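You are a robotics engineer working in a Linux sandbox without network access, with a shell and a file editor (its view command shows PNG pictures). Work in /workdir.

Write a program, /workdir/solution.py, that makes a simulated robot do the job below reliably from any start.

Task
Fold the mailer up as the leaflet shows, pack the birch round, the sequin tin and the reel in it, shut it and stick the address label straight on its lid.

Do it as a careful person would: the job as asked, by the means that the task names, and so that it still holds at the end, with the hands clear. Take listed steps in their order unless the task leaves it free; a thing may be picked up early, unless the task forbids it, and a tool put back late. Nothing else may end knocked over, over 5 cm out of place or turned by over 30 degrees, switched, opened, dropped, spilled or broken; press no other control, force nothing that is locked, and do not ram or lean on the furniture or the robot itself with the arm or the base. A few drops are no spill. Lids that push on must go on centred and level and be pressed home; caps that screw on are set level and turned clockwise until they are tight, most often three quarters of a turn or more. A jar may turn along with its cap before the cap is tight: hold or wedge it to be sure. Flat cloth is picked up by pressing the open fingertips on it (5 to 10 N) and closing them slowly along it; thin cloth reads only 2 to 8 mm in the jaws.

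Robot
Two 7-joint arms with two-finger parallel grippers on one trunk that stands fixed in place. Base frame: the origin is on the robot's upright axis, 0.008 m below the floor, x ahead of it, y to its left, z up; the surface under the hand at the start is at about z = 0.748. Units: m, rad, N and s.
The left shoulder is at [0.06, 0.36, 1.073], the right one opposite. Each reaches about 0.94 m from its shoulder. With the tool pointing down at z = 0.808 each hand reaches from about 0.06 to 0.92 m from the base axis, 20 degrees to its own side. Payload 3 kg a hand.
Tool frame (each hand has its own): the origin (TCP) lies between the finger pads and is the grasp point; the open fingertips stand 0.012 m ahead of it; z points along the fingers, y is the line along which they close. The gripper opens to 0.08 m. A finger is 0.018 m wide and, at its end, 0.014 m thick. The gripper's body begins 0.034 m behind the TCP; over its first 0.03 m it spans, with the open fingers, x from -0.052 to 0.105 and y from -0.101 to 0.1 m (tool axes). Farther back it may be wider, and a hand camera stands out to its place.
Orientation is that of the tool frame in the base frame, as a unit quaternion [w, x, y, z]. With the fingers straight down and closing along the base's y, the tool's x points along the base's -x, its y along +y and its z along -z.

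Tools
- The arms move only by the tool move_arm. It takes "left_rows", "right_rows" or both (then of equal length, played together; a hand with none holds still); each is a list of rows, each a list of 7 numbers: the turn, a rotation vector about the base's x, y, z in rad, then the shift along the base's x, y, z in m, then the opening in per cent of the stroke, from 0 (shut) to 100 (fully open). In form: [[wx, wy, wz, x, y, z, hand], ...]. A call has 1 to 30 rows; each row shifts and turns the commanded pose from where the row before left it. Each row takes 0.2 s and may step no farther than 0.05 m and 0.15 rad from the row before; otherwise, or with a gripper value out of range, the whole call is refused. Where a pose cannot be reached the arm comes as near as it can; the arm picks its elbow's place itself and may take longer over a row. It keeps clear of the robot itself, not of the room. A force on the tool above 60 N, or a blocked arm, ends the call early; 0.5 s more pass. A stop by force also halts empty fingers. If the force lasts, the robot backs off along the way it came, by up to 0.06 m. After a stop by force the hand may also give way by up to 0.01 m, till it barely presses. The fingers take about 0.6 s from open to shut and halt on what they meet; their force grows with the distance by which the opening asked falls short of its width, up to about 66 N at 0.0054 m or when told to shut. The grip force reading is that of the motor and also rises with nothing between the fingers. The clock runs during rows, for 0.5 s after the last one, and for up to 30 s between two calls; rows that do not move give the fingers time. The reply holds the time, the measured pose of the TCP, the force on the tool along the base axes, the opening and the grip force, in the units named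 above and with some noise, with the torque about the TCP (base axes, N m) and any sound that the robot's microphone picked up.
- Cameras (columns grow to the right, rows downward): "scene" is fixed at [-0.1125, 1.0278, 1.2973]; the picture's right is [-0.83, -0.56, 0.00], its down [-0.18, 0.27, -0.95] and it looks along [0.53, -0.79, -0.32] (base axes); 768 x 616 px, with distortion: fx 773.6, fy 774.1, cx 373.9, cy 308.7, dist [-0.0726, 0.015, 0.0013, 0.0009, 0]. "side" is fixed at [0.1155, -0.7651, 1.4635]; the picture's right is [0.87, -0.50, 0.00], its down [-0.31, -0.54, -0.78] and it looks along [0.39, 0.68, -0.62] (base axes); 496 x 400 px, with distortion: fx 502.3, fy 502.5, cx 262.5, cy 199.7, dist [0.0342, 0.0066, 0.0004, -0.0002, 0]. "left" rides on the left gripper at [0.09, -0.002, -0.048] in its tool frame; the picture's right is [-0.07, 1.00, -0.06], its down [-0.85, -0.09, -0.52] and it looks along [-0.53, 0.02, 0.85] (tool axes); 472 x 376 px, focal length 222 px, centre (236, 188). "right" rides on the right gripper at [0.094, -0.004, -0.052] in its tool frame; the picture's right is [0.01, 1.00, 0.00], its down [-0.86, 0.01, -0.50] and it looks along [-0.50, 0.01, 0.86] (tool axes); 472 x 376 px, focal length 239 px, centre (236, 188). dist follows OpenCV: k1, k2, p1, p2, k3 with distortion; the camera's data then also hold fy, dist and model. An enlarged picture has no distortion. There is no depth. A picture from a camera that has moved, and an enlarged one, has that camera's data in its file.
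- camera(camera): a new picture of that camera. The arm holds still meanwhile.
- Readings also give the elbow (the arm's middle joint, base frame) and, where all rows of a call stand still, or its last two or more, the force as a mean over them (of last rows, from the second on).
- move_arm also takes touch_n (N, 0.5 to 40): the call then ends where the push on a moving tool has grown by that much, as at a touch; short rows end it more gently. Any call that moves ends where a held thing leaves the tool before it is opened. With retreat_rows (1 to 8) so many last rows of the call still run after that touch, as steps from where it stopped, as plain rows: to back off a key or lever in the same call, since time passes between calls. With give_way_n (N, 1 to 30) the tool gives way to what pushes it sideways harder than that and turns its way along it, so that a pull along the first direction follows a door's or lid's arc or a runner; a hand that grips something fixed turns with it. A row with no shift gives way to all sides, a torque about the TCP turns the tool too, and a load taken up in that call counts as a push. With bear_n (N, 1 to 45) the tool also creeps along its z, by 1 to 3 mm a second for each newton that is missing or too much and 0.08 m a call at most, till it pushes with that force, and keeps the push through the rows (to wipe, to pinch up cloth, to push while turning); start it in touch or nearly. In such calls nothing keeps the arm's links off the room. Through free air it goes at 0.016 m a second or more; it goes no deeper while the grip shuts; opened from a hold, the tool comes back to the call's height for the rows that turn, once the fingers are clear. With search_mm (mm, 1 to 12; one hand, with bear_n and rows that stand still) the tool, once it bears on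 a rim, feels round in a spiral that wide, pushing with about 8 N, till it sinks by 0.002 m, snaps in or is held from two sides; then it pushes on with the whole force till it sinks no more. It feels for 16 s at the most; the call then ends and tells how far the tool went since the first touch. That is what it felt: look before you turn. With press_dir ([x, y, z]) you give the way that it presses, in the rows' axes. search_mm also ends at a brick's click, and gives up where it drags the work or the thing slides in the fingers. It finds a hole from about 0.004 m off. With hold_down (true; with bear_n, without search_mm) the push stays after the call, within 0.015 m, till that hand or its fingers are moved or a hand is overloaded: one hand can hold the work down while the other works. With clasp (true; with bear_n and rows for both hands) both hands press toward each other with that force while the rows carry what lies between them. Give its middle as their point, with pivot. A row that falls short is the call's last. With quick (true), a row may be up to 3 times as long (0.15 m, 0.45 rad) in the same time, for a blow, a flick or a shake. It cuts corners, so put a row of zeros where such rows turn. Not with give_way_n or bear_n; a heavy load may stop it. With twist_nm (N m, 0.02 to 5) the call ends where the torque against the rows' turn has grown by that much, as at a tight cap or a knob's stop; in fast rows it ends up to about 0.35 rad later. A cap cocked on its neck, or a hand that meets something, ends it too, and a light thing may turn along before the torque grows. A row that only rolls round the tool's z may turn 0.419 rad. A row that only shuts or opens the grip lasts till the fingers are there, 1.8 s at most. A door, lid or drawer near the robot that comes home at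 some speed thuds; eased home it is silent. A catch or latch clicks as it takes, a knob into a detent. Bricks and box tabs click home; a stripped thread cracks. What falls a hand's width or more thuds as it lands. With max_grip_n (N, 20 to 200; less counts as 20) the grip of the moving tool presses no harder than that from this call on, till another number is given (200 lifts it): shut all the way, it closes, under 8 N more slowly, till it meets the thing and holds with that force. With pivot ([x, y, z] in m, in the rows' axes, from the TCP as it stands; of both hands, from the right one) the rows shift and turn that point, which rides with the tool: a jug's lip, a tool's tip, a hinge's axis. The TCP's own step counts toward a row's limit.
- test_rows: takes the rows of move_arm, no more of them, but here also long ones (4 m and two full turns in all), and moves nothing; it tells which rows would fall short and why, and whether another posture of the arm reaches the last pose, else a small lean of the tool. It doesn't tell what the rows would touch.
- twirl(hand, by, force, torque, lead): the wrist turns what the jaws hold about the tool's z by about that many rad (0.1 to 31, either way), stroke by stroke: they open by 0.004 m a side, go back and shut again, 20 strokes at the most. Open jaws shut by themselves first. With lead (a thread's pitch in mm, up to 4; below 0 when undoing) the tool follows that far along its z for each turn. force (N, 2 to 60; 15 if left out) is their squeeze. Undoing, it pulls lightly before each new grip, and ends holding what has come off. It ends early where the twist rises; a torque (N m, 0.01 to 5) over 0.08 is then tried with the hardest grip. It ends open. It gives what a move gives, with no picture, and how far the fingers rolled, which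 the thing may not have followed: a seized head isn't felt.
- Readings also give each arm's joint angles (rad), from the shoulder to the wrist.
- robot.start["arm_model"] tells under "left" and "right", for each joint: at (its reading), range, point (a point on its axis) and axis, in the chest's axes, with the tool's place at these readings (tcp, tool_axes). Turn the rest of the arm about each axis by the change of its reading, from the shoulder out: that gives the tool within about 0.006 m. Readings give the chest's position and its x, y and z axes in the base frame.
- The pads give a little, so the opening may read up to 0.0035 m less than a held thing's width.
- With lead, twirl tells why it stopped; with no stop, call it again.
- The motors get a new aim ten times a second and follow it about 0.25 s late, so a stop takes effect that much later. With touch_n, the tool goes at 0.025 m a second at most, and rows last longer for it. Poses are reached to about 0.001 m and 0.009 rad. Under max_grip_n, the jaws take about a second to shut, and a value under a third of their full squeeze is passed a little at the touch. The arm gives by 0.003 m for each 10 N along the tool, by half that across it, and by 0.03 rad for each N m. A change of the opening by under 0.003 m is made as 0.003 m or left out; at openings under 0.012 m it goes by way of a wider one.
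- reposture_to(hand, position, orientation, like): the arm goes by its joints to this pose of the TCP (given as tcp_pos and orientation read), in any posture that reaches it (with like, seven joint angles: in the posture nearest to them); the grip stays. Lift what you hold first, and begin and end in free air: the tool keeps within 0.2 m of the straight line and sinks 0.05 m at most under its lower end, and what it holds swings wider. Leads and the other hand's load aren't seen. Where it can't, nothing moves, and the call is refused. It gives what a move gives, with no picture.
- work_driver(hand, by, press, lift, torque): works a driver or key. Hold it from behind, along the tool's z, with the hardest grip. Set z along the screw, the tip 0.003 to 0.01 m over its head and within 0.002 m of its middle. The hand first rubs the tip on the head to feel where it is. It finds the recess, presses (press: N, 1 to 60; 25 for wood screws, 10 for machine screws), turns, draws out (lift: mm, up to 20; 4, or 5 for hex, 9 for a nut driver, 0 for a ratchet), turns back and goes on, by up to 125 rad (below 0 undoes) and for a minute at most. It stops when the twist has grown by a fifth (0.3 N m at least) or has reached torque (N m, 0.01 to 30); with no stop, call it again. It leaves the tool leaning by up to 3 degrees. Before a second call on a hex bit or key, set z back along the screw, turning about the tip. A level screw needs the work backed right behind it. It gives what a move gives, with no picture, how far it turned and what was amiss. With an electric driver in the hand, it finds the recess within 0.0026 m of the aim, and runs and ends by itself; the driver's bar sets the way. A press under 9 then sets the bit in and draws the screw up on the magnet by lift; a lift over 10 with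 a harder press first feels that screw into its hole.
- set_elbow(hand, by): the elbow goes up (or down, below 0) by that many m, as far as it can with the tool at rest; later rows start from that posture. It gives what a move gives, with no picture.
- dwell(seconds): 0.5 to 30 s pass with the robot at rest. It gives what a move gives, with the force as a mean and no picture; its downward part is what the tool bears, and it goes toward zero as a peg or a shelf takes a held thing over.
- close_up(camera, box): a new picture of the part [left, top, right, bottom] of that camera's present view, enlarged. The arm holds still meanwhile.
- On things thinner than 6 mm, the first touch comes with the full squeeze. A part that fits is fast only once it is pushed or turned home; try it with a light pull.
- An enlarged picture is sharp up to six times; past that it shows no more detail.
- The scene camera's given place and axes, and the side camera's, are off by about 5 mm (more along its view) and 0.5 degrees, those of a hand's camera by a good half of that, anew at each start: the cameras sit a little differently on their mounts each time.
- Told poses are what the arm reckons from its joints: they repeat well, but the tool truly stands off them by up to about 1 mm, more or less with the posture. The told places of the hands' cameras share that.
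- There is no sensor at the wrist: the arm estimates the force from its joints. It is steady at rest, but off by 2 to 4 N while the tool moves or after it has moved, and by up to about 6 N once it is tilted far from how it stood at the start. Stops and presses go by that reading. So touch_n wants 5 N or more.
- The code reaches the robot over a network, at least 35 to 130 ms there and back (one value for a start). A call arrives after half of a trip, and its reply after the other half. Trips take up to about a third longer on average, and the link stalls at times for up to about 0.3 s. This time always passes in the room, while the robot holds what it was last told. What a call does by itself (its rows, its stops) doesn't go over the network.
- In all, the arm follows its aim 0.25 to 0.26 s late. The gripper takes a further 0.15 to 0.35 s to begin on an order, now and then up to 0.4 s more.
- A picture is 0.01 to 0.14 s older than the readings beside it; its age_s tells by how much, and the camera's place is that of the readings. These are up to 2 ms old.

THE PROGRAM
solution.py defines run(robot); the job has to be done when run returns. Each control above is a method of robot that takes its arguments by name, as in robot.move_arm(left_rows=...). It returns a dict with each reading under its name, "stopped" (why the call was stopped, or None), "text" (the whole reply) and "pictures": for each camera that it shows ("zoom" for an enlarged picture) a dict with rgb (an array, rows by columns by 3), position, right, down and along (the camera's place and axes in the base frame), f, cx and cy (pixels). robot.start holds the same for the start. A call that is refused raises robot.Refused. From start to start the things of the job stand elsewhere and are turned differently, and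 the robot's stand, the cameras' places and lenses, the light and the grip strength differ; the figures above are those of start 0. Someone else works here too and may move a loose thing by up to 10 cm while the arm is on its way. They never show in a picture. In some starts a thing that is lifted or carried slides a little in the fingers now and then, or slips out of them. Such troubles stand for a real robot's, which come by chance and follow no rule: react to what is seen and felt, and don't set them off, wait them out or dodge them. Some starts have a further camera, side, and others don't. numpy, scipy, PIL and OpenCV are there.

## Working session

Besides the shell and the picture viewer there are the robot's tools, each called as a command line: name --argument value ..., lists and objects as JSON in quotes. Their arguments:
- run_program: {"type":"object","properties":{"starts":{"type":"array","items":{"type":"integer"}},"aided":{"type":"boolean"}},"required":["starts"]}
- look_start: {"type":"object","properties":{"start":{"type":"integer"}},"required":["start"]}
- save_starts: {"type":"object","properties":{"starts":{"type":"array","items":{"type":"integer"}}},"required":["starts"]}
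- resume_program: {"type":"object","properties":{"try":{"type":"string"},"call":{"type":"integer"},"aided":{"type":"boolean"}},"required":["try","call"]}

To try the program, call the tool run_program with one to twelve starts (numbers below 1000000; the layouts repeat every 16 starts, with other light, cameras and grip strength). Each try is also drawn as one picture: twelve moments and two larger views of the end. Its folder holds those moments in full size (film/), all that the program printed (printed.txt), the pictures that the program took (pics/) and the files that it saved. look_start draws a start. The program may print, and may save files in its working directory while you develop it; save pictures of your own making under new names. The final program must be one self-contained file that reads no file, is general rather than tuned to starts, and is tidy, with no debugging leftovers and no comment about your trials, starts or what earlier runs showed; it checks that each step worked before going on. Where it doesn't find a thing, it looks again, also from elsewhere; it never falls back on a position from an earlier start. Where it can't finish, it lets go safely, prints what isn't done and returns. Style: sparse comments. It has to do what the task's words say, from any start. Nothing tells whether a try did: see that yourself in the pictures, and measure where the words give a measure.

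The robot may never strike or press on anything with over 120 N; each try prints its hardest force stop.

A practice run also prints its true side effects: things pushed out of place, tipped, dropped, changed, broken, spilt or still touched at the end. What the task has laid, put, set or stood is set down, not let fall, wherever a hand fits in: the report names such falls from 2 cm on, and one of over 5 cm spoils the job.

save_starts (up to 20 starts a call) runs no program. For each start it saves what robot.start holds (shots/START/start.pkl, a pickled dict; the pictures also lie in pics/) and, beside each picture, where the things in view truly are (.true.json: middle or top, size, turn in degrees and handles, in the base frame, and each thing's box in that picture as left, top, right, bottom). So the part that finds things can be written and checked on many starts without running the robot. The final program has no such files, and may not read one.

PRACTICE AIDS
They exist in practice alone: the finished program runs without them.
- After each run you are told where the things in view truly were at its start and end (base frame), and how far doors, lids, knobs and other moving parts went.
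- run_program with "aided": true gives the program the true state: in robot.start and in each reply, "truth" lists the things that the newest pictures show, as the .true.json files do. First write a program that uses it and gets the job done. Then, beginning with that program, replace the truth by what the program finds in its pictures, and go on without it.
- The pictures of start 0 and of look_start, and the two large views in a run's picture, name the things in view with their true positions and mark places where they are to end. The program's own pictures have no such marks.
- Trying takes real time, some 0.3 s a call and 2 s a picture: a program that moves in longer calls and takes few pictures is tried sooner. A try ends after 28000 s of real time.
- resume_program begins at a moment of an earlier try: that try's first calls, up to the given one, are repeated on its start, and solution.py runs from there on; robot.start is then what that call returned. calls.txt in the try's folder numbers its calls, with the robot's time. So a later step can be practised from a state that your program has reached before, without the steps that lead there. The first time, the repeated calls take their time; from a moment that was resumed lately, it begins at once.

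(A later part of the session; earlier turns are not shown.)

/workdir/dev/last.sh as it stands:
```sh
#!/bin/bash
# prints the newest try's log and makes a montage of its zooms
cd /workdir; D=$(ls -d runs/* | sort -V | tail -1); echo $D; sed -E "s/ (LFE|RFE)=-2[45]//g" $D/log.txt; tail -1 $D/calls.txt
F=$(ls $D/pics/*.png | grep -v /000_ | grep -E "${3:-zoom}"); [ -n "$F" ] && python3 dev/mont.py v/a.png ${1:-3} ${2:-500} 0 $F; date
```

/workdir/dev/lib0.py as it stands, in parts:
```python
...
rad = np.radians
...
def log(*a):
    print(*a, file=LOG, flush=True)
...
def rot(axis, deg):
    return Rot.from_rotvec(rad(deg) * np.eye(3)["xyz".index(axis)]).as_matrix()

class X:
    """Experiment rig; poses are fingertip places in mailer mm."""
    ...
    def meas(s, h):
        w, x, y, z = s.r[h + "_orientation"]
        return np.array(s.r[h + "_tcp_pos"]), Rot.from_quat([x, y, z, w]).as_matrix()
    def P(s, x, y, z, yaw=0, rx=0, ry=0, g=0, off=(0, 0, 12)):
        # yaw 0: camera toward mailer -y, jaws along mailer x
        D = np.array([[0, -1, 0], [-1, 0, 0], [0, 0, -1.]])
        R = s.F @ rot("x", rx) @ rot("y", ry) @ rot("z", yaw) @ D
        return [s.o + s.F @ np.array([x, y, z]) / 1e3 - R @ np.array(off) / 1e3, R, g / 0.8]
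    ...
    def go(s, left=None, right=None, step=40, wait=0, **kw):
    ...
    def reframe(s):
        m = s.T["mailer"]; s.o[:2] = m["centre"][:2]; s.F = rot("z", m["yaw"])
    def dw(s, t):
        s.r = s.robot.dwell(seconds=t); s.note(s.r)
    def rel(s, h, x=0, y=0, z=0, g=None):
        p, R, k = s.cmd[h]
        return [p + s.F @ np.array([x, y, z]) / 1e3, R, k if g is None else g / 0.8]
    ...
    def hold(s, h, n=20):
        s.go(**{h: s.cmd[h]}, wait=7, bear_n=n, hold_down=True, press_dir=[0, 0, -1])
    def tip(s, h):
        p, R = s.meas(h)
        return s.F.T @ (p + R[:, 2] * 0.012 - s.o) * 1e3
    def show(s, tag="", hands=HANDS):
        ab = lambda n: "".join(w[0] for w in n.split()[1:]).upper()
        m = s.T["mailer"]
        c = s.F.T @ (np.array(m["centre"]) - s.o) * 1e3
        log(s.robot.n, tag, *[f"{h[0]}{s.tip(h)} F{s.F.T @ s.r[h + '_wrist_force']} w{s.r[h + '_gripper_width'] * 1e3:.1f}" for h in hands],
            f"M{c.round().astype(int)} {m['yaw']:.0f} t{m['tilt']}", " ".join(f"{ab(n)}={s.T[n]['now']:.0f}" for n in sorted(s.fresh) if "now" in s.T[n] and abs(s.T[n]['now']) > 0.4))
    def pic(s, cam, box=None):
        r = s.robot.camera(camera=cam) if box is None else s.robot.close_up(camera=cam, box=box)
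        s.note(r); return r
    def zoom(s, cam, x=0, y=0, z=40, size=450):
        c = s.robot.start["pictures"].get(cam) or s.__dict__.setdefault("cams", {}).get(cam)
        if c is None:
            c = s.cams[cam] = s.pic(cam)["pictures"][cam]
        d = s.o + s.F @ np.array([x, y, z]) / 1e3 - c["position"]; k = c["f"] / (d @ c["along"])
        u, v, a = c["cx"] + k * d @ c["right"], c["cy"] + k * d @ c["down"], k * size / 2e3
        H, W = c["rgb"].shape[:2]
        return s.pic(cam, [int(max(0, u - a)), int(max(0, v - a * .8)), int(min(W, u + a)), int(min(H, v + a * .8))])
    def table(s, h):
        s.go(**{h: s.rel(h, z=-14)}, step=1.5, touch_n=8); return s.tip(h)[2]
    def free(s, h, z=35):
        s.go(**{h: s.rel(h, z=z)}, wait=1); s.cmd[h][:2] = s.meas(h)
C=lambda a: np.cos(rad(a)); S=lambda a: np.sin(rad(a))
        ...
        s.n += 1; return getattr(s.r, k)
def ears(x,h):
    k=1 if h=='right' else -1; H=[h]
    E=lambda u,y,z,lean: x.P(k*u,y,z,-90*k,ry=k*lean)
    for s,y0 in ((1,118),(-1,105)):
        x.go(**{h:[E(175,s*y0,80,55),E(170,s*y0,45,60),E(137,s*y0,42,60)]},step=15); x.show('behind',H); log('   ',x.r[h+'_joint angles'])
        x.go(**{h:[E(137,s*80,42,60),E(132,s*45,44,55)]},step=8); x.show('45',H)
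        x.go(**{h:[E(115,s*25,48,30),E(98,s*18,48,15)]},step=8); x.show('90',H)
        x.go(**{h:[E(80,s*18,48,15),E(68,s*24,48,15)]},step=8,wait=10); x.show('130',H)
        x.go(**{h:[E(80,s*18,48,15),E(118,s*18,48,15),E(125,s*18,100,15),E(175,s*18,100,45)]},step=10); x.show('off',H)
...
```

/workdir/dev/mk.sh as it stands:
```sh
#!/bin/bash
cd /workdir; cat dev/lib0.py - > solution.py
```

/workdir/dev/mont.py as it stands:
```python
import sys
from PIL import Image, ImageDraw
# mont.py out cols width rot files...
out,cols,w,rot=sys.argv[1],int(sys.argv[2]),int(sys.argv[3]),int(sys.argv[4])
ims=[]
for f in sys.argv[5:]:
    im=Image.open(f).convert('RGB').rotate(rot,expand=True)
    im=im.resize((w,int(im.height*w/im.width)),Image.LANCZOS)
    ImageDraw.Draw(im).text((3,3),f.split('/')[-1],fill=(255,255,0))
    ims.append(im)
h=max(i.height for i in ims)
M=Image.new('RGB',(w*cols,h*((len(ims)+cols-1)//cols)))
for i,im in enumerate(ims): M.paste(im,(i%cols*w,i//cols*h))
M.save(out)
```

View /workdir/v/b.png

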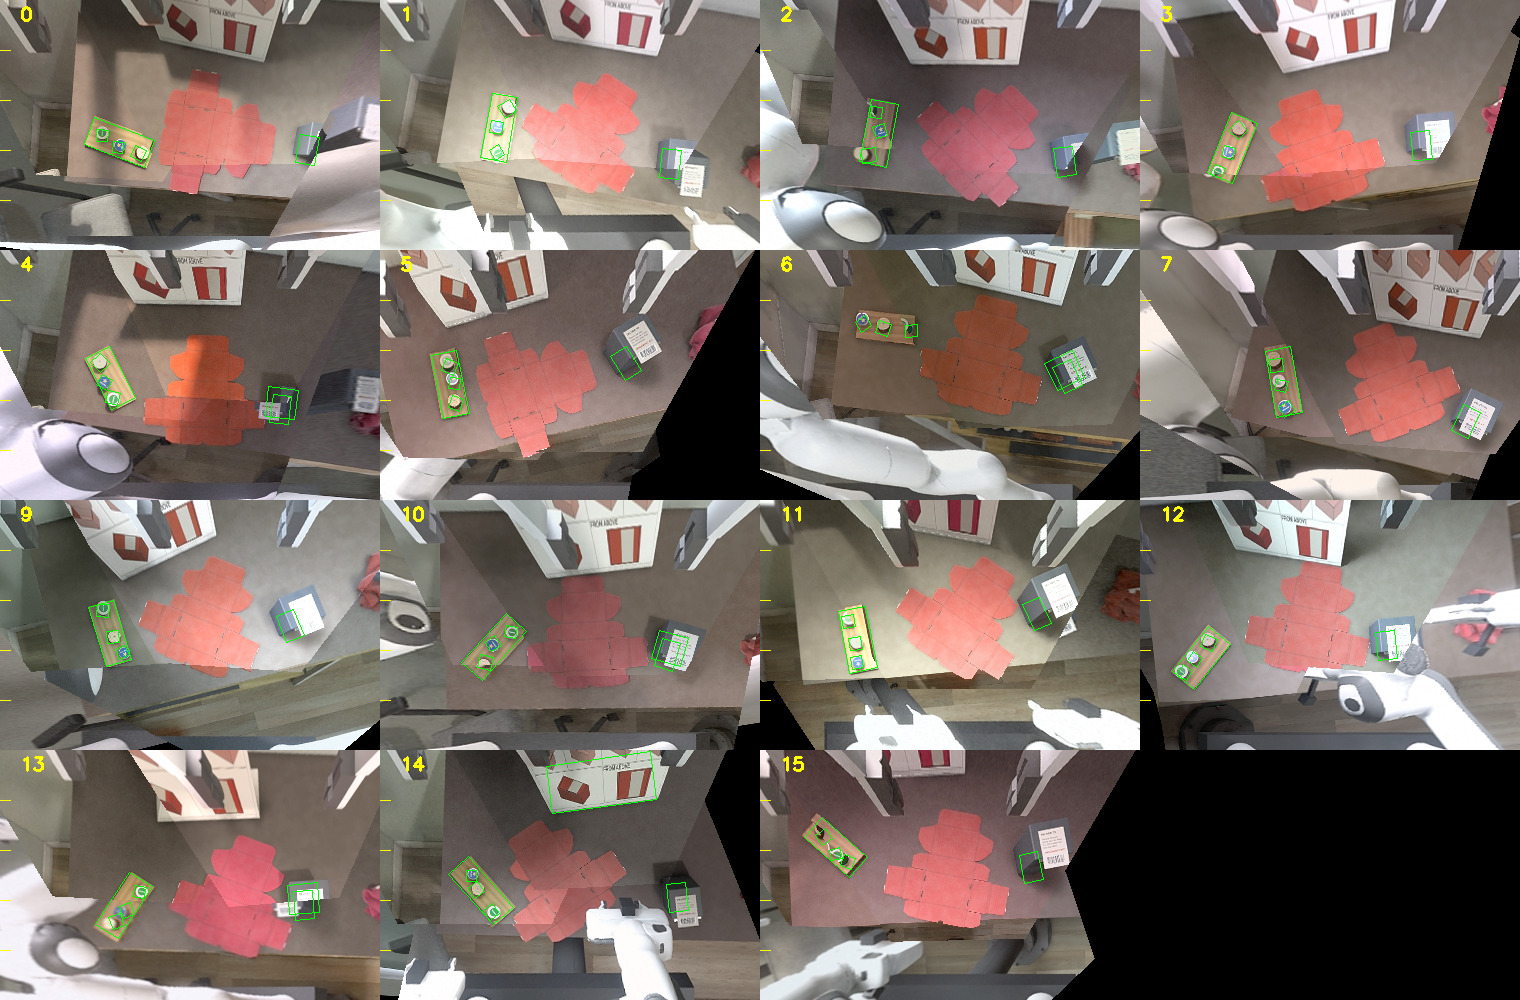

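```bash
cd /workdir && python3 - <<'EOF'
s=open('dev/lib0.py').read()
s=s[:s.index('def ears(')]
s+='''
def corner(x,pt,n,z,yaw,lean=0,g=0,w=13):
    n=np.array([*n,0.]); D=rot("z",yaw)@np.array([[0,-1,0],[-1,0,0],[0,0,-1.]]); t=-D.T@n
    off=np.array([8.75*t[0],(w+g/2)*t[1],12]); R=x.F@Rot.from_rotvec(rad(lean)*np.cross([0,0,1],n)).as_matrix()@D
    return [x.o+x.F@np.array([*pt,z])/1e3-R@off/1e3,R,g/.8]
def crease(x,h,hinge,n,r,yaw,top,lean=0,name=''):
    H=[h]; hinge=np.array(hinge,float); n=np.array(n,float)
    Q=lambda rho,z,l=0: corner(x,hinge+n*rho,n,z,yaw,l)
    x.go(**{h:[Q(r+8,110),Q(r+8,30),Q(r+8,6)]},step=30); z0=x.table(h)+.6
    x.go(**{h:Q(r+7,z0)}); x.go(**{h:Q(r-7,z0)},step=1,touch_n=5); x.show('edge',H)
    d=(x.meas(h)[0]-Q(r,z0)[0])@x.F@[*n,0]*1e3; log('    d',round(d,1),'z0',round(z0,1)); hinge+=n*d; z0-=.6
    k=.78*r
    path=[Q((r-2.5)*C(a)+1.5*S(a),z0+.6+(r-1)*S(a)) for a in (0,3,6,10,15,20,25,30,35,40,45)]
    path+=[Q(r*C(a)+1.5,z0+r*z) for a,z in ((52,.75),(60,.78),(70,.8),(80,.8))]
    over=lambda a: Q(k*C(a)+1.5*S(a),z0+1.5+k*S(a)-1.5*C(a),lean*min(1,max(0,a-80)/50))
    x.go(**{h:path+[over(90)]},step=12); x.show('90',H)
    x.go(**{h:[over(a) for a in np.linspace(100,top,7)]},step=12,wait=12); x.show('top',H)
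    x.go(**{h:[over(a) for a in np.linspace(top,70,12)[1:]]+[Q(25,110)]},step=15); x.show('off',H)
def front_ear(x,h,top=146):
    k=1 if h=='right' else -1; H=[h]
    def E(e,z=42,r=42):
        t=1.5+13*abs(S(e))+9*abs(C(e))
        return x.P(k*(95+r*C(e)+t*S(e)),-61.5+r*S(e)-t*C(e),z,0)
    x.go(**{h:[E(-55,110),E(-55)]},step=20)
    x.go(**{h:[E(e) for e in np.linspace(-45,90,13)]},step=12); x.show('90',H)
    x.go(**{h:[E(e) for e in np.linspace(100,top,6)]},step=12,wait=12); x.show('top',H)
    x.go(**{h:[E(e) for e in np.linspace(top,70,10)[1:]]+[E(70,120)]},step=15); x.show('off',H)
'''
open('dev/lib0.py','w').write(s)
EOF
cat <<'EOF' | dev/mk.sh
def run(robot):
    x=X(robot); P=x.P; R=['right']; L=['left']
    x.go(right=[P(85,33,150,90,g=80),P(85,33,60,179,g=80),P(85,33,7,179,g=80)],left=[P(-200,-150,200,-90),P(-70,-150,120,-90)]); x.hold('right',30)
    crease(x,'left',(-70,-61.5),(0,-1),69.5,-90,159)
    x.free('right'); x.go(right=[P(72,105,60,90,ry=12,g=80),P(72,105,9,90,ry=12,g=80)]); x.hold('right',30); x.reframe()
    front_ear(x,'left')
    x.go(left=P(-150,30,150,-90)); x.show('pre',R)
    x.go(right=x.rel('right',x=-30,y=-115),step=10,bear_n=12,press_dir=[0,0,-1]); x.show('dragged',R); x.hold('right',30); x.reframe()
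    x.zoom('side',0,60,30,600)
EOF
```

```text
(no output)
```

run_program --starts '[10]' --aided true

```text
start 10: the program ran to its end; ended at 58 s after 20 calls; force stops 0; side effects: post box is still touched; picture: runs/028_start10/film.png
truly, at the start (base frame, m): mailer middle [0.479, -0.068, 0.743], turned -87.0 degrees; birch round middle [0.449, 0.339, 0.758], turned 166.0 degrees; mailer inside top [0.483, -0.068, 0.745], turned -87.0 degrees; sequin tin middle [0.525, 0.308, 0.758], turned 34.0 degrees; reel middle [0.572, 0.235, 0.759], turned 80.0 degrees; address label middle [0.481, -0.391, 0.817], turned -106.0 degrees; mailer right outer wall middle [0.486, -0.201, 0.743], turned to 0.0 degrees (shut 90.0, open 0.0); mailer right wall top middle [0.489, -0.238, 0.743], turned to 0.0 degrees (shut 90.0, open 0.0); mailer right inner wall middle [0.491, -0.276, 0.743], turned to 0.0 degrees (shut 90.0, open 0.0); mailer right back ear middle [0.58, -0.185, 0.743], turned to 0.0 degrees (shut 90.0, open 0.0); label feeder middle [0.506, -0.399, 0.779], turned -106.0 degrees; mailer right front ear middle [0.391, -0.196, 0.743], turned to -0.0 degrees (shut 90.0, open 0.0); mailer back wall middle [0.575, -0.062, 0.743], turned to -0.0 degrees (shut 90.0, open 0.0); mailer right lid wing middle [0.676, -0.169, 0.743], turned to 0.0 degrees (shut 90.0, open 0.0); goods board middle [0.512, 0.303, 0.746], turned -132.0 degrees; mailer front wall middle [0.383, -0.073, 0.743], turned to 0.0 degrees (shut 90.0, open 0.0)
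truly, at the end (base frame, m): mailer middle [0.474, -0.066, 0.743], turned -87.0 degrees; birch round middle [0.449, 0.339, 0.758], turned 166.0 degrees; mailer inside top [0.478, -0.065, 0.745], turned -87.0 degrees; sequin tin middle [0.525, 0.308, 0.758], turned 34.0 degrees; reel middle [0.572, 0.235, 0.759], turned 80.0 degrees; address label middle [0.481, -0.391, 0.817], turned -106.0 degrees; mailer right outer wall middle [0.481, -0.198, 0.743], turned to 0.0 degrees (shut 90.0, open 0.0); mailer front wall middle [0.379, -0.07, 0.745], turned to 3.3 degrees (shut 90.0, open 0.0); mailer back wall middle [0.57, -0.061, 0.743], turned to -0.0 degrees (shut 90.0, open 0.0); mailer right front ear middle [0.386, -0.193, 0.745], turned to -0.0 degrees (shut 90.0, open 0.0); mailer right back ear middle [0.575, -0.183, 0.743], turned to 0.1 degrees (shut 90.0, open 0.0); mailer right wall top middle [0.483, -0.236, 0.743], turned to 0.1 degrees (shut 90.0, open 0.0); mailer right inner wall middle [0.485, -0.273, 0.743], turned to -0.0 degrees (shut 90.0, open 0.0); mailer left outer wall middle [0.468, 0.067, 0.743], turned to 0.0 degrees (shut 90.0, open 0.0); mailer left wall top middle [0.466, 0.105, 0.743], turned to 0.0 degrees (shut 90.0, open 0.0); mailer left back ear middle [0.563, 0.062, 0.743], turned to 0.0 degrees (shut 90.0, open 0.0)
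truly, parts that move: mailer right outer wall turns from 90 (shut) to 0 (open) degrees: 0 at the start, 0 to 0 on the way, 0 at the end; mailer right wall top turns from 90 (shut) to 0 (open) degrees: 0 at the start, 0 to 0.1 on the way, 0.1 at the end; mailer right inner wall turns from 90 (shut) to 0 (open) degrees: 0 at the start, 0 to 0 on the way, -0 at the end; mailer right back ear turns from 90 (shut) to 0 (open) degrees: 0 at the start, 0 to 0.1 on the way, 0.1 at the end; mailer right front ear turns from 90 (shut) to 0 (open) degrees: -0 at the start, -0 to -0 on the way, -0 at the end; mailer back wall turns from 90 (shut) to 0 (open) degrees: -0 at the start, -0 to -0 on the way, -0 at the end; mailer right lid wing turns from 90 (shut) to 0 (open) degrees: 0 at the start, 0 to 0.1 on the way, 0.1 at the end; mailer front wall turns from 90 (shut) to 0 (open) degrees: 0 at the start, 0 to 3.3 on the way, 3.3 at the end
```

```bash
cd /workdir && dev/last.sh
```

```text
runs/028_start10
6 edge l[ -70.6 -144.3    0.5] F[ 1.4 -0.5  0.2] w0.0 M[0 0 1] -87 t0 
    d 0.4 z0 0.7
7 90 l[-70.1 -76.7  55.7] F[ 0.9 -0.3  1.4] w0.0 M[0 0 1] -87 t0 FW=3
8 top l[-70.3 -25.1  22.8] F[ 0.2 -0.5  0.2] w0.0 M[0 0 1] -87 t0 FW=3
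9 off l[ -69.7 -100.4  110.4] F[ 1.3 -0.9  1.8] w0.0 M[0 0 1] -87 t0 FW=3
14 90 l[-109.9  -19.    42.3] F[-0.5 -0.9 -0.1] w0.0 M[0 0 1] -87 t0 
15 top l[-69.5 -24.   41.9] F[-0.2 -0.3  0.1] w0.0 M[0 0 1] -87 t0 FW=3
16 off l[-124.8  -27.4  120.5] F[ 1.7 -1.5  1. ] w0.0 M[0 0 1] -87 t0 
17 pre r[ 71.5 104.7   4.2] F[ 1.3 -9.2 29.1] w80.0 M[0 0 1] -87 t0 
18 dragged r[43.7 -6.3  4.8] F[ 2.8  7.  11.1] w79.6 M[-2 -5  1] -87 t0 FW=3
20 58.1 s close_up
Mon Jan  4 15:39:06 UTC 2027
```

```bash
cd /workdir && cat <<'EOF' | dev/mk.sh
def run(robot):
    x=X(robot); P=x.P; R=['right']; L=['left']
    x.free('right')
    for ry,n,dy in ((0,10,-40),(0,25,40),(4,10,-40),(0,4,-30)):
        x.reframe(); x.go(right=[P(50,60,40,90,ry=ry,g=80),P(50,60,7,90,ry=ry,g=80)]); x.hold('right',n); x.show(f'pre {ry} {n}',R)
        x.go(right=x.rel('right',y=dy),step=6,bear_n=n,press_dir=[0,0,-1]); x.show('dragged',R); x.free('right')
    x.go(right=P(100,0,60,0,g=20)); x.zoom('side',100,0,75,70)
    x.go(right=P(100,0,60,90,g=20)); x.zoom('side',100,0,75,70)
    x.pic('right',[170,170,300,290])
EOF
```

```text
(no output)
```

resume_program --try "028_start10" --call 19 --aided true

```text
start 10: the program ran to its end; ended at 90 s after 23 calls; force stops 1, the hardest at 82 N; side effects: none; picture: runs/029_start10/film.png
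truly, at the start (base frame, m): mailer middle [0.479, -0.068, 0.743], turned -87.0 degrees; birch round middle [0.449, 0.339, 0.758], turned 166.0 degrees; mailer inside top [0.483, -0.068, 0.745], turned -87.0 degrees; sequin tin middle [0.525, 0.308, 0.758], turned 34.0 degrees; reel middle [0.572, 0.235, 0.759], turned 80.0 degrees; address label middle [0.481, -0.391, 0.817], turned -106.0 degrees; mailer right outer wall middle [0.486, -0.201, 0.743], turned to 0.0 degrees (shut 90.0, open 0.0); mailer right wall top middle [0.489, -0.238, 0.743], turned to 0.0 degrees (shut 90.0, open 0.0); mailer right inner wall middle [0.491, -0.276, 0.743], turned to 0.0 degrees (shut 90.0, open 0.0); mailer right back ear middle [0.58, -0.185, 0.743], turned to 0.0 degrees (shut 90.0, open 0.0); label feeder middle [0.506, -0.399, 0.779], turned -106.0 degrees; mailer right front ear middle [0.391, -0.196, 0.743], turned to -0.0 degrees (shut 90.0, open 0.0); mailer back wall middle [0.575, -0.062, 0.743], turned to -0.0 degrees (shut 90.0, open 0.0); mailer right lid wing middle [0.676, -0.169, 0.743], turned to 0.0 degrees (shut 90.0, open 0.0); goods board middle [0.512, 0.303, 0.746], turned -132.0 degrees; mailer front wall middle [0.383, -0.073, 0.743], turned to 0.0 degrees (shut 90.0, open 0.0)
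truly, at the end (base frame, m): mailer middle [0.472, -0.065, 0.743], turned -87.0 degrees; birch round middle [0.449, 0.339, 0.758], turned 166.0 degrees; mailer inside top [0.476, -0.065, 0.745], turned -87.0 degrees; sequin tin middle [0.525, 0.308, 0.758], turned 34.0 degrees; reel middle [0.572, 0.235, 0.759], turned 80.0 degrees; address label middle [0.481, -0.391, 0.817], turned -106.0 degrees; mailer right outer wall middle [0.479, -0.198, 0.743], turned to 0.0 degrees (shut 90.0, open 0.0); mailer right wall top middle [0.48, -0.236, 0.743], turned to 0.1 degrees (shut 90.0, open 0.0); mailer right back ear middle [0.573, -0.183, 0.743], turned to 0.1 degrees (shut 90.0, open 0.0); mailer right front ear middle [0.384, -0.192, 0.745], turned to -0.0 degrees (shut 90.0, open 0.0); mailer right inner wall middle [0.482, -0.273, 0.743], turned to -0.0 degrees (shut 90.0, open 0.0); mailer front wall middle [0.377, -0.07, 0.745], turned to 3.3 degrees (shut 90.0, open 0.0); mailer back wall middle [0.568, -0.061, 0.743], turned to -0.0 degrees (shut 90.0, open 0.0); mailer left outer wall middle [0.466, 0.067, 0.743], turned to 0.0 degrees (shut 90.0, open 0.0); mailer left wall top middle [0.464, 0.105, 0.743], turned to 0.0 degrees (shut 90.0, open 0.0); mailer left back ear middle [0.561, 0.061, 0.743], turned to 0.0 degrees (shut 90.0, open 0.0)
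truly, parts that move: mailer right outer wall turns from 90 (shut) to 0 (open) degrees: 0 at the start, 0 to 0 on the way, 0 at the end; mailer right wall top turns from 90 (shut) to 0 (open) degrees: 0 at the start, 0 to 0.1 on the way, 0.1 at the end; mailer right inner wall turns from 90 (shut) to 0 (open) degrees: 0 at the start, 0 to 0 on the way, -0 at the end; mailer right back ear turns from 90 (shut) to 0 (open) degrees: 0 at the start, 0 to 0.1 on the way, 0.1 at the end; mailer right front ear turns from 90 (shut) to 0 (open) degrees: -0 at the start, -0 to -0 on the way, -0 at the end; mailer back wall turns from 90 (shut) to 0 (open) degrees: -0 at the start, -0 to -0 on the way, -0 at the end; mailer right lid wing turns from 90 (shut) to 0 (open) degrees: 0 at the start, 0 to 0.1 on the way, 0.1 at the end; mailer front wall turns from 90 (shut) to 0 (open) degrees: 0 at the start, 0 to 3.3 on the way, 3.3 at the end
```

```bash
cd /workdir && dev/last.sh
```

```text
runs/029_start10
3 pre 0 10 r[50.4 60.2  2.9] F[ 1.2 -3.5  9.6] w80.0 M[0 0 1] -87 t0 FW=3
4 dragged r[50.1 24.4  2.8] F[1.3 7.9 9.8] w79.2 M[ 0 -1  1] -87 t0 FW=3
7 pre 0 25 r[50.5 59.8  2.5] F[ 3.5 -6.5 24.7] w80.0 M[0 0 1] -87 t0 FW=3
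   STOP stopped in row 4 (right hand): the force on the tool passed its limit at 82 N (the readings are from after the stop); the commanded pose is now the me
8 dragged r[49.5 69.5  2.7] F[ 0.3  0.7 -0.1] w80.0 M[0 0 1] -87 t0 FW=3
11 pre 4 10 r[49.8 60.   3.3] F[ 0.2 -3.8 10.3] w80.0 M[0 0 1] -87 t0 FW=3
12 dragged r[49.8 25.   3.4] F[ 0.6  9.  10.8] w79.2 M[0 0 1] -87 t0 FW=3
15 pre 0 4 r[49.8 60.2  2.9] F[ 0.6 -1.3  5.5] w79.6 M[0 0 1] -87 t0 FW=3
16 dragged r[49.3 32.2  3. ] F[0.5 4.4 4.1] w80.0 M[-1 -1  1] -87 t0 FW=3
42 90.4 s close_up
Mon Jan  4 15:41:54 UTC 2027
```

View /workdir/v/a.png

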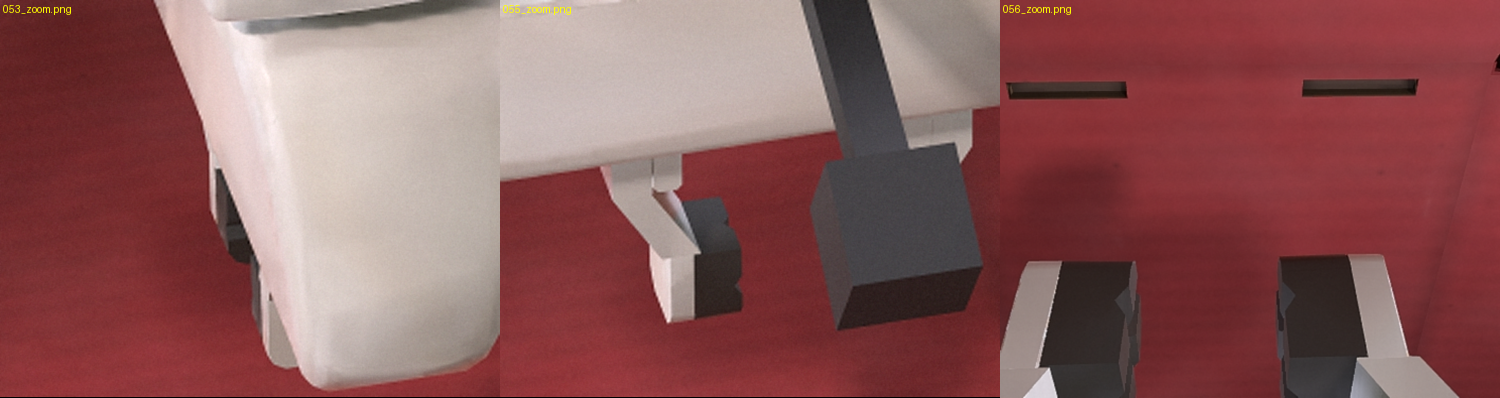

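```bash
cd /workdir && cat <<'EOF' | dev/mk.sh
def flick(x,h,hinge,n,r,yaw,pre,wait,angles,name):
    H=[h]; hinge=np.array(hinge,float); n=np.array(n,float)
    Q=lambda rho,z,l=0: corner(x,hinge+n*rho,n,z,yaw,l)
    x.go(**{h:[Q(r+8,60),Q(r+8,30),Q(r+8,6)]},step=30); z0=x.table(h)+.5
    x.go(**{h:Q(r+7,z0)}); x.go(**{h:Q(r-7,z0)},step=1,touch_n=5); zz=x.tip(h)[2]
    d=(x.meas(h)[0]-Q(r,z0)[0])@x.F@[*n,0]*1e3; hinge+=n*d
    path=[Q((r-pre)*C(a),z0+(r-pre*a/60)*S(a)) for a in [0]*wait+list(angles)]
    x.go(**{h:path},step=12); log(name,'yaw',yaw,'pre',pre,'wait',wait,'d %.1f z0 %.1f zz %.1f'%(d,z0,zz),'->',x.T['mailer '+name]['now'],x.F.T@x.r[h+'_wrist_force'])
    x.dw(3); log('      after 3 s',x.T['mailer '+name]['now'],x.F.T@x.r[h+'_wrist_force'])
    x.go(**{h:[Q(r+5,30),Q(r+5,60)]})
def run(robot):
    x=X(robot); P=x.P; R=['right']; L=['left']
    slow=(0,2,4,6,9,12,15,18); fast=(0,3,6,10,15,18)
    x.free('right'); x.go(right=[P(72,105,40,90,ry=12,g=80),P(72,105,9,90,ry=12,g=80)]); x.hold('right',35)
    flick(x,'left',(-87,202),(-1,0),60,-90,2.5,2,slow,'left lid wing')
    flick(x,'left',(-95,88),(-1,0),57,-90,5,2,slow,'left back ear')
    flick(x,'left',(-174,0),(-1,0),66,-90,5,2,slow,'left inner wall'); x.show('',L)
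    flick(x,'left',(-70,-61.5),(0,-1),69.5,-90,5,2,slow,'front wall')
    x.free('right',100); x.go(right=P(150,200,140,90),left=[P(-72,105,80,-90,ry=-12,g=80)]); x.go(left=P(-72,105,9,-90,ry=-12,g=80)); x.hold('left',35)
    flick(x,'right',(87,202),(1,0),60,90,1.5,2,slow,'right lid wing')
EOF
```

```text
(no output)
```

resume_program --try "028_start10" --call 19 --aided true

```text
start 10: the program ran to its end; ended at 149 s after 42 calls; force stops 0; side effects: post box is still touched; post box back is still touched; post box lid is still touched; picture: runs/030_start10/film.png
truly, at the start (base frame, m): mailer middle [0.479, -0.068, 0.743], turned -87.0 degrees; birch round middle [0.449, 0.339, 0.758], turned 166.0 degrees; mailer inside top [0.483, -0.068, 0.745], turned -87.0 degrees; sequin tin middle [0.525, 0.308, 0.758], turned 34.0 degrees; reel middle [0.572, 0.235, 0.759], turned 80.0 degrees; address label middle [0.481, -0.391, 0.817], turned -106.0 degrees; mailer right outer wall middle [0.486, -0.201, 0.743], turned to 0.0 degrees (shut 90.0, open 0.0); mailer right wall top middle [0.489, -0.238, 0.743], turned to 0.0 degrees (shut 90.0, open 0.0); mailer right inner wall middle [0.491, -0.276, 0.743], turned to 0.0 degrees (shut 90.0, open 0.0); mailer right back ear middle [0.58, -0.185, 0.743], turned to 0.0 degrees (shut 90.0, open 0.0); label feeder middle [0.506, -0.399, 0.779], turned -106.0 degrees; mailer right front ear middle [0.391, -0.196, 0.743], turned to -0.0 degrees (shut 90.0, open 0.0); mailer back wall middle [0.575, -0.062, 0.743], turned to -0.0 degrees (shut 90.0, open 0.0); mailer right lid wing middle [0.676, -0.169, 0.743], turned to 0.0 degrees (shut 90.0, open 0.0); goods board middle [0.512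, 0.303, 0.746], turned -132.0 degrees; mailer front wall middle [0.383, -0.073, 0.743], turned to 0.0 degrees (shut 90.0, open 0.0)
truly, at the end (base frame, m): mailer middle [0.475, -0.066, 0.743], turned -87.0 degrees; birch round middle [0.449, 0.339, 0.758], turned 166.0 degrees; mailer inside top [0.479, -0.065, 0.745], turned -87.0 degrees; sequin tin middle [0.525, 0.308, 0.758], turned 34.0 degrees; reel middle [0.572, 0.235, 0.759], turned 80.0 degrees; address label middle [0.481, -0.391, 0.817], turned -106.0 degrees; mailer left back ear middle [0.564, 0.062, 0.744], turned to 1.2 degrees (shut 90.0, open 0.0); mailer back wall middle [0.571, -0.061, 0.743], turned to -0.0 degrees (shut 90.0, open 0.0); mailer right lid wing middle [0.671, -0.169, 0.744], turned to 1.3 degrees (shut 90.0, open 0.0); mailer left lid wing middle [0.66, 0.057, 0.744], turned to 0.8 degrees (shut 90.0, open 0.0); mailer lid middle [0.665, -0.056, 0.743], turned to 0.0 degrees (shut 90.0, open 0.0); mailer left outer wall middle [0.469, 0.067, 0.743], turned to 0.1 degrees (shut 90.0, open 0.0); mailer right back ear middle [0.576, -0.183, 0.743], turned to 0.2 degrees (shut 90.0, open 0.0); mailer left wall top middle [0.467, 0.105, 0.743], turned to 1.0 degrees (shut 90.0, open 0.0); mailer left inner wall middle [0.465, 0.142, 0.745], turned to 1.1 degrees (shut 90.0, open 0.0); mailer tuck flap middle [0.756, -0.052, 0.743], turned to 0.0 degrees (shut 90.0, open 0.0)
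truly, parts that move: mailer right outer wall turns from 90 (shut) to 0 (open) degrees: 0 at the start, 0 to 0.6 on the way, 0.4 at the end; mailer right wall top turns from 90 (shut) to 0 (open) degrees: 0 at the start, 0 to 0.1 on the way, 0.1 at the end; mailer right inner wall turns from 90 (shut) to 0 (open) degrees: 0 at the start, 0 to 0 on the way, -0 at the end; mailer right back ear turns from 90 (shut) to 0 (open) degrees: 0 at the start, 0 to 0.2 on the way, 0.2 at the end; mailer right front ear turns from 90 (shut) to 0 (open) degrees: -0 at the start, -0 to -0 on the way, -0 at the end; mailer back wall turns from 90 (shut) to 0 (open) degrees: -0 at the start, -0 to 3 on the way, -0 at the end; mailer right lid wing turns from 90 (shut) to 0 (open) degrees: 0 at the start, 0 to 1.3 on the way, 1.3 at the end; mailer front wall turns from 90 (shut) to 0 (open) degrees: 0 at the start, 0 to 10.9 on the way, 5 at the end
```

```bash
cd /workdir && dev/last.sh
```

```text
runs/030_start10
left lid wing yaw -90 pre 2.5 wait 2 d -0.2 z0 0.7 zz 0.2 -> 0.9 [ 1.8 -1.2  1. ]
      after 3 s 0.9 [ 1.8 -1.3  1.1]
left back ear yaw -90 pre 5 wait 2 d 5.0 z0 0.7 zz 0.1 -> 1.2 [ 0.9 -1.6  0. ]
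      after 3 s 1.2 [ 1.  -1.6  0. ]
left inner wall yaw -90 pre 5 wait 2 d 1.5 z0 0.7 zz 0.4 -> 1.1 [ 0.2 -1.3  1.5]
      after 3 s 1.1 [ 0.3 -1.3  1.4]
24  l[-255.2   -0.4   60.7] F[ 1.2 -0.6  1.5] w0.0 M[0 1 1] -87 t0 LIW=1 LWT=1
front wall yaw -90 pre 5 wait 2 d -1.2 z0 0.6 zz 0.8 -> 10.9 [-2.5 -8.9  0.3]
      after 3 s 10.9 [-2.7 -8.7  0.4]
right lid wing yaw 90 pre 1.5 wait 2 d 0.0 z0 0.5 zz 0.0 -> 1.3 [-0.3 -0.2 -0.9]
      after 3 s 1.3 [-0.3 -0.3 -0.7]
61 148.8 s move_arm
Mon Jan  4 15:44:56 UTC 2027ls: cannot access 'runs/030_start10/pics/*.png': No such file or directory
```

```bash
cd /workdir && cat <<'EOF' | dev/mk.sh
def run(robot):
    x=X(robot); P=x.P; R=['right']; L=['left']; h='left'
    x.free('right'); x.go(right=[P(72,150,40,90,ry=12,g=80),P(72,150,9,90,ry=12,g=80)]); x.hold('right',35)
    n=np.array([-1.,0])
    for face,hinge,r,name in (('side',(-87,202),60,'left lid wing'),('outer',(-87,202),60,'left lid wing'),('pad',(-95,88),57,'left back ear')):
        hinge=np.array(hinge,float)
        if face=='pad':
            x.free('right'); x.go(right=[P(140,100,40,90,ry=12,g=80),P(140,100,9,90,ry=12,g=80)]); x.hold('right',35)
            Q=lambda rho,z: P(*(hinge+n*rho),z,0,ry=-3,g=70,off=(0,35,12))
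        else: Q=lambda rho,z: corner(x,hinge+n*rho,n,z,-90 if face=='side' else 0)
        def st():
            d=(x.meas(h)[0]-Q(r,0)[0])@x.F*1e3; F=x.F.T@x.r[h+'_wrist_force']
            return '(%.1f %.1f|%.0f %.0f|%.1f)'%(-d[0],d[2],-F[0],F[2],x.T['mailer '+name]['now']*r/57.3)
        x.go(left=[Q(r+8,60),Q(r+8,30),Q(r+8,6)],step=30); x.table(h); z0=(x.meas(h)[0]-Q(r,0)[0])[2]*1e3; log(face,'table',st())
        out=[]
        for z in (2.2,1.6,1.0,.5):
            x.go(left=[Q(r+6,z0+z),Q(r+3,z0+z),Q(r-4,z0+z)],step=2,wait=2); out.append(st())
        log('  profile',*out); out=[]
        for z in (1,1.5,2,3,4,6,9,13):
            x.go(left=Q(np.sqrt(r*r-z*z)-4,z0+z),wait=2); out.append(st())
        log('  lift',*out)
        x.go(left=[Q(r+5,30),Q(r+5,60)])
EOF
```

```text
(no output)
```

resume_program --try "028_start10" --call 19 --aided true

```text
start 10: the program ran to its end; ended at 154 s after 51 calls; force stops 0; side effects: post box right side is still touched; picture: runs/031_start10/film.png
truly, at the start (base frame, m): mailer middle [0.479, -0.068, 0.743], turned -87.0 degrees; birch round middle [0.449, 0.339, 0.758], turned 166.0 degrees; mailer inside top [0.483, -0.068, 0.745], turned -87.0 degrees; sequin tin middle [0.525, 0.308, 0.758], turned 34.0 degrees; reel middle [0.572, 0.235, 0.759], turned 80.0 degrees; address label middle [0.481, -0.391, 0.817], turned -106.0 degrees; mailer right outer wall middle [0.486, -0.201, 0.743], turned to 0.0 degrees (shut 90.0, open 0.0); mailer right wall top middle [0.489, -0.238, 0.743], turned to 0.0 degrees (shut 90.0, open 0.0); mailer right inner wall middle [0.491, -0.276, 0.743], turned to 0.0 degrees (shut 90.0, open 0.0); mailer right back ear middle [0.58, -0.185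, 0.743], turned to 0.0 degrees (shut 90.0, open 0.0); label feeder middle [0.506, -0.399, 0.779], turned -106.0 degrees; mailer right front ear middle [0.391, -0.196, 0.743], turned to -0.0 degrees (shut 90.0, open 0.0); mailer back wall middle [0.575, -0.062, 0.743], turned to -0.0 degrees (shut 90.0, open 0.0); mailer right lid wing middle [0.676, -0.169, 0.743], turned to 0.0 degrees (shut 90.0, open 0.0); goods board middle [0.512, 0.303, 0.746], turned -132.0 degrees; mailer front wall middle [0.383, -0.073, 0.743], turned to 0.0 degrees (shut 90.0, open 0.0)
truly, at the end (base frame, m): mailer middle [0.475, -0.066, 0.743], turned -87.0 degrees; birch round middle [0.449, 0.339, 0.758], turned 166.0 degrees; mailer inside top [0.479, -0.065, 0.745], turned -87.0 degrees; sequin tin middle [0.525, 0.308, 0.758], turned 34.0 degrees; reel middle [0.572, 0.235, 0.759], turned 80.0 degrees; address label middle [0.481, -0.391, 0.817], turned -106.0 degrees; mailer right back ear middle [0.576, -0.183, 0.743], turned to 0.3 degrees (shut 90.0, open 0.0); mailer left back ear middle [0.564, 0.062, 0.743], turned to -0.0 degrees (shut 90.0, open 0.0); mailer right lid wing middle [0.671, -0.169, 0.743], turned to 0.2 degrees (shut 90.0, open 0.0); mailer right outer wall middle [0.482, -0.198, 0.743], turned to -0.1 degrees (shut 90.0, open 0.0); mailer right wall top middle [0.484, -0.236, 0.743], turned to 0.6 degrees (shut 90.0, open 0.0); mailer left outer wall middle [0.468, 0.067, 0.743], turned to 0.0 degrees (shut 90.0, open 0.0); mailer right inner wall middle [0.485, -0.273, 0.744], turned to -0.0 degrees (shut 90.0, open 0.0); mailer left wall top middle [0.467, 0.105, 0.743], turned to -0.0 degrees (shut 90.0, open 0.0); mailer left lid wing middle [0.66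, 0.057, 0.743], turned to 0.0 degrees (shut 90.0, open 0.0); mailer left inner wall middle [0.465, 0.142, 0.743], turned to -0.0 degrees (shut 90.0, open 0.0)
truly, parts that move: mailer right outer wall turns from 90 (shut) to 0 (open) degrees: 0 at the start, -0.1 to 0 on the way, -0.1 at the end; mailer right wall top turns from 90 (shut) to 0 (open) degrees: 0 at the start, 0 to 0.6 on the way, 0.6 at the end; mailer right inner wall turns from 90 (shut) to 0 (open) degrees: 0 at the start, 0 to 0 on the way, -0 at the end; mailer right back ear turns from 90 (shut) to 0 (open) degrees: 0 at the start, 0 to 0.3 on the way, 0.3 at the end; mailer right front ear turns from 90 (shut) to 0 (open) degrees: -0 at the start, -0 to -0 on the way, -0 at the end; mailer back wall turns from 90 (shut) to 0 (open) degrees: -0 at the start, -0 to -0 on the way, 0 at the end; mailer right lid wing turns from 90 (shut) to 0 (open) degrees: 0 at the start, 0 to 0.2 on the way, 0.2 at the end; mailer front wall turns from 90 (shut) to 0 (open) degrees: 0 at the start, 0 to 3.3 on the way, 3.3 at the end
```

```bash
cd /workdir && dev/last.sh 2>/dev/null
```

```text
runs/031_start10
side table (8.0 -0.1|-0 3|0.0)
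  profile (-0.4 2.0|7 1|0.3) (-0.3 1.5|6 1|0.2) (-0.3 0.9|5 2|-0.0) (-0.4 0.2|4 2|-0.0)
  lift (-0.4 0.6|4 1|0.3) (-0.4 0.6|4 1|0.3) (-0.2 0.9|4 1|0.7) (-0.2 2.3|4 1|2.0) (-0.3 3.3|3 1|3.0) (-0.5 5.1|5 1|2.2) (-4.0 8.6|-0 1|1.4) (-4.1 13.2|-0 0|1.4)
outer table (8.8 0.2|1 1|1.4)
  profile (-0.5 1.1|8 1|-0.0) (-0.4 1.0|6 2|-0.0) (-0.2 0.5|6 1|-0.0) (-0.2 0.4|5 3|0.1)
  lift (-0.2 0.4|5 1|0.1) (-0.2 0.4|5 2|0.1) (-0.2 0.8|5 0|0.5) (-0.4 1.4|5 0|1.5) (-0.4 3.0|5 1|2.8) (-0.7 4.6|5 0|4.8) (-1.4 7.9|4 0|7.9) (-2.1 12.0|5 -0|11.9)
pad table (9.3 0.6|-0 3|0.0)
  profile (-0.2 2.1|8 2|0.4) (-0.1 2.1|7 1|0.8) (-0.1 1.2|6 1|-0.0) (-0.1 0.8|6 1|0.1)
  lift (-0.1 0.8|6 1|0.1) (-0.0 1.7|5 0|1.1) (-0.0 1.7|5 1|1.1) (0.1 2.7|5 0|2.0) (-0.2 3.5|5 0|2.9) (-0.3 5.9|5 0|5.3) (-0.6 8.6|6 0|8.1) (-1.4 13.2|6 0|12.3)
70 154.3 s move_arm
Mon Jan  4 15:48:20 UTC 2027
```

```bash
cd /workdir && python3 - <<'EOF'
s=open('dev/lib0.py').read()
a=s.index('def crease('); b=s.index('def front_ear(')
s=s[:a]+'''def crease(x,h,hinge,n,r,yaw,top,lean=0,pre=10):
    H=[h]; hinge=np.array(hinge,float); n=np.array(n,float)
    Q=lambda rho,z,l=0: corner(x,hinge+n*rho,n,z,yaw,l)
    x.go(**{h:[Q(r+6,110),Q(r+6,30),Q(r+6,6)]},step=30); z0=x.table(h)
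    x.go(**{h:[Q(r+5,z0+.3),Q(r-pre,z0+.3)]},step=3,wait=1); x.show('edge',H)
    d=(x.meas(h)[0]-Q(r,z0)[0])@x.F@[*n,0]*1e3+.7; log('    d',round(d,1),'z0',round(z0,1)); hinge+=n*d
    k=.78*r
    path=[Q(r*C(a)-np.interp(a,(10,30,45),(pre,5,2)),z0+.3+(r-1)*S(a)) for a in (2,4,6,9,12,16,20,25,30,35,40,45) if a<=top]
    if top<=45:
        x.go(**{h:path},step=12); x.show('flick',H); x.go(**{h:[Q(r+5,r*S(top)),Q(r+5,90)]}); x.show('off',H); return
    path+=[Q(r*C(a)+(a-52)/15,z0+r*z) for a,z in ((52,.75),(60,.78),(70,.8),(80,.8))]
    over=lambda a: Q(k*C(a)+1.5*S(a),z0+1.5+k*S(a)-1.5*C(a),lean*min(1,max(0,a-80)/50))
    x.go(**{h:path+[over(90)]},step=12); x.show('90',H)
    x.go(**{h:[over(a) for a in np.linspace(100,top,7)]},step=12,wait=12); x.show('top',H)
    x.go(**{h:[over(a) for a in np.linspace(top,70,12)[1:]]+[Q(25,110)]},step=15); x.show('off',H)
'''+s[b:]
open('dev/lib0.py','w').write(s)
EOF
cat <<'EOF' | dev/mk.sh
def run(robot):
    x=X(robot); P=x.P; R=['right']; L=['left']
    x.free('right'); x.go(right=[P(72,105,40,90,ry=12,g=80),P(72,105,9,90,ry=12,g=80)]); x.hold('right',35)
    crease(x,'left',(-87,202),(-1,0),60,-90,158,20)
    crease(x,'left',(-95,88),(-1,0),57,-90,149,20)
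    x.free('right'); x.go(right=[P(85,33,60,179,g=80),P(85,33,7,179,g=80)]); x.hold('right',35); x.reframe()
    crease(x,'left',(-174,0),(-1,0),66,-90,45)
    crease(x,'left',(-70,-61.5),(0,-1),69.5,-90,159)
    x.free('right',90); x.go(right=P(200,100,150,90)); x.reframe()
    x.go(left=[P(-45,150,130,-90,g=80),P(-45,150,40,-90,g=80)]); x.go(left=P(-45,150,7,-90,g=80),step=15); x.hold('left',35)
    crease(x,'right',(87,202),(1,0),60,90,158,20)
    x.zoom('side',0,60,30,600)
EOF
```

```text
(no output)
```

resume_program --try "028_start10" --call 19 --aided true

```text
start 10: the program ran to its end; ended at 170 s after 42 calls; force stops 0; side effects: post box back is still touched; post box lid is still touched; picture: runs/032_start10/film.png
truly, at the start (base frame, m): mailer middle [0.479, -0.068, 0.743], turned -87.0 degrees; birch round middle [0.449, 0.339, 0.758], turned 166.0 degrees; mailer inside top [0.483, -0.068, 0.745], turned -87.0 degrees; sequin tin middle [0.525, 0.308, 0.758], turned 34.0 degrees; reel middle [0.572, 0.235, 0.759], turned 80.0 degrees; address label middle [0.481, -0.391, 0.817], turned -106.0 degrees; mailer right outer wall middle [0.486, -0.201, 0.743], turned to 0.0 degrees (shut 90.0, open 0.0); mailer right wall top middle [0.489, -0.238, 0.743], turned to 0.0 degrees (shut 90.0, open 0.0); mailer right inner wall middle [0.491, -0.276, 0.743], turned to 0.0 degrees (shut 90.0, open 0.0); mailer right back ear middle [0.58, -0.185, 0.743], turned to 0.0 degrees (shut 90.0, open 0.0); label feeder middle [0.506, -0.399, 0.779], turned -106.0 degrees; mailer right front ear middle [0.391, -0.196, 0.743], turned to -0.0 degrees (shut 90.0, open 0.0); mailer back wall middle [0.575, -0.062, 0.743], turned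 to -0.0 degrees (shut 90.0, open 0.0); mailer right lid wing middle [0.676, -0.169, 0.743], turned to 0.0 degrees (shut 90.0, open 0.0); goods board middle [0.512, 0.303, 0.746], turned -132.0 degrees; mailer front wall middle [0.383, -0.073, 0.743], turned to 0.0 degrees (shut 90.0, open 0.0)
truly, at the end (base frame, m): mailer middle [0.478, -0.065, 0.743], turned -88.0 degrees; birch round middle [0.449, 0.339, 0.758], turned 166.0 degrees; mailer inside top [0.482, -0.065, 0.745], turned -88.0 degrees; sequin tin middle [0.525, 0.308, 0.758], turned 34.0 degrees; reel middle [0.572, 0.235, 0.759], turned 80.0 degrees; address label middle [0.481, -0.391, 0.817], turned -106.0 degrees; mailer lid middle [0.669, -0.059, 0.743], turned to 0.0 degrees (shut 90.0, open 0.0); mailer back wall middle [0.574, -0.062, 0.743], turned to -0.0 degrees (shut 90.0, open 0.0); mailer left lid wing middle [0.666, 0.053, 0.743], turned to 0.1 degrees (shut 90.0, open 0.0); mailer left back ear middle [0.569, 0.06, 0.743], turned to 0.3 degrees (shut 90.0, open 0.0); mailer right lid wing middle [0.672, -0.147, 0.769], turned to 87.8 degrees (shut 90.0, open 0.0); mailer tuck flap middle [0.759, -0.057, 0.743], turned to 0.0 degrees (shut 90.0, open 0.0); mailer right back ear middle [0.576, -0.185, 0.743], turned to 0.1 degrees (shut 90.0, open 0.0); mailer left outer wall middle [0.474, 0.068, 0.743], turned to 0.0 degrees (shut 90.0, open 0.0); mailer left wall top middle [0.473, 0.106, 0.743], turned to 0.9 degrees (shut 90.0, open 0.0); mailer left inner wall middle [0.472, 0.143, 0.744], turned to 0.8 degrees (shut 90.0, open 0.0)
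truly, parts that move: mailer right outer wall turns from 90 (shut) to 0 (open) degrees: 0 at the start, 0 to 0 on the way, -0 at the end; mailer right wall top turns from 90 (shut) to 0 (open) degrees: 0 at the start, 0 to 0.2 on the way, 0.2 at the end; mailer right inner wall turns from 90 (shut) to 0 (open) degrees: 0 at the start, 0 to 0 on the way, -0 at the end; mailer right back ear turns from 90 (shut) to 0 (open) degrees: 0 at the start, 0 to 0.1 on the way, 0.1 at the end; mailer right front ear turns from 90 (shut) to 0 (open) degrees: -0 at the start, -52.1 to -0 on the way, -23.5 at the end; mailer back wall turns from 90 (shut) to 0 (open) degrees: -0 at the start, -0 to -0 on the way, -0 at the end; mailer right lid wing turns from 90 (shut) to 0 (open) degrees: 0 at the start, 0 to 157.4 on the way, 87.8 at the end; mailer front wall turns from 90 (shut) to 0 (open) degrees: 0 at the start, 0 to 153.4 on the way, 83.3 at the end
```

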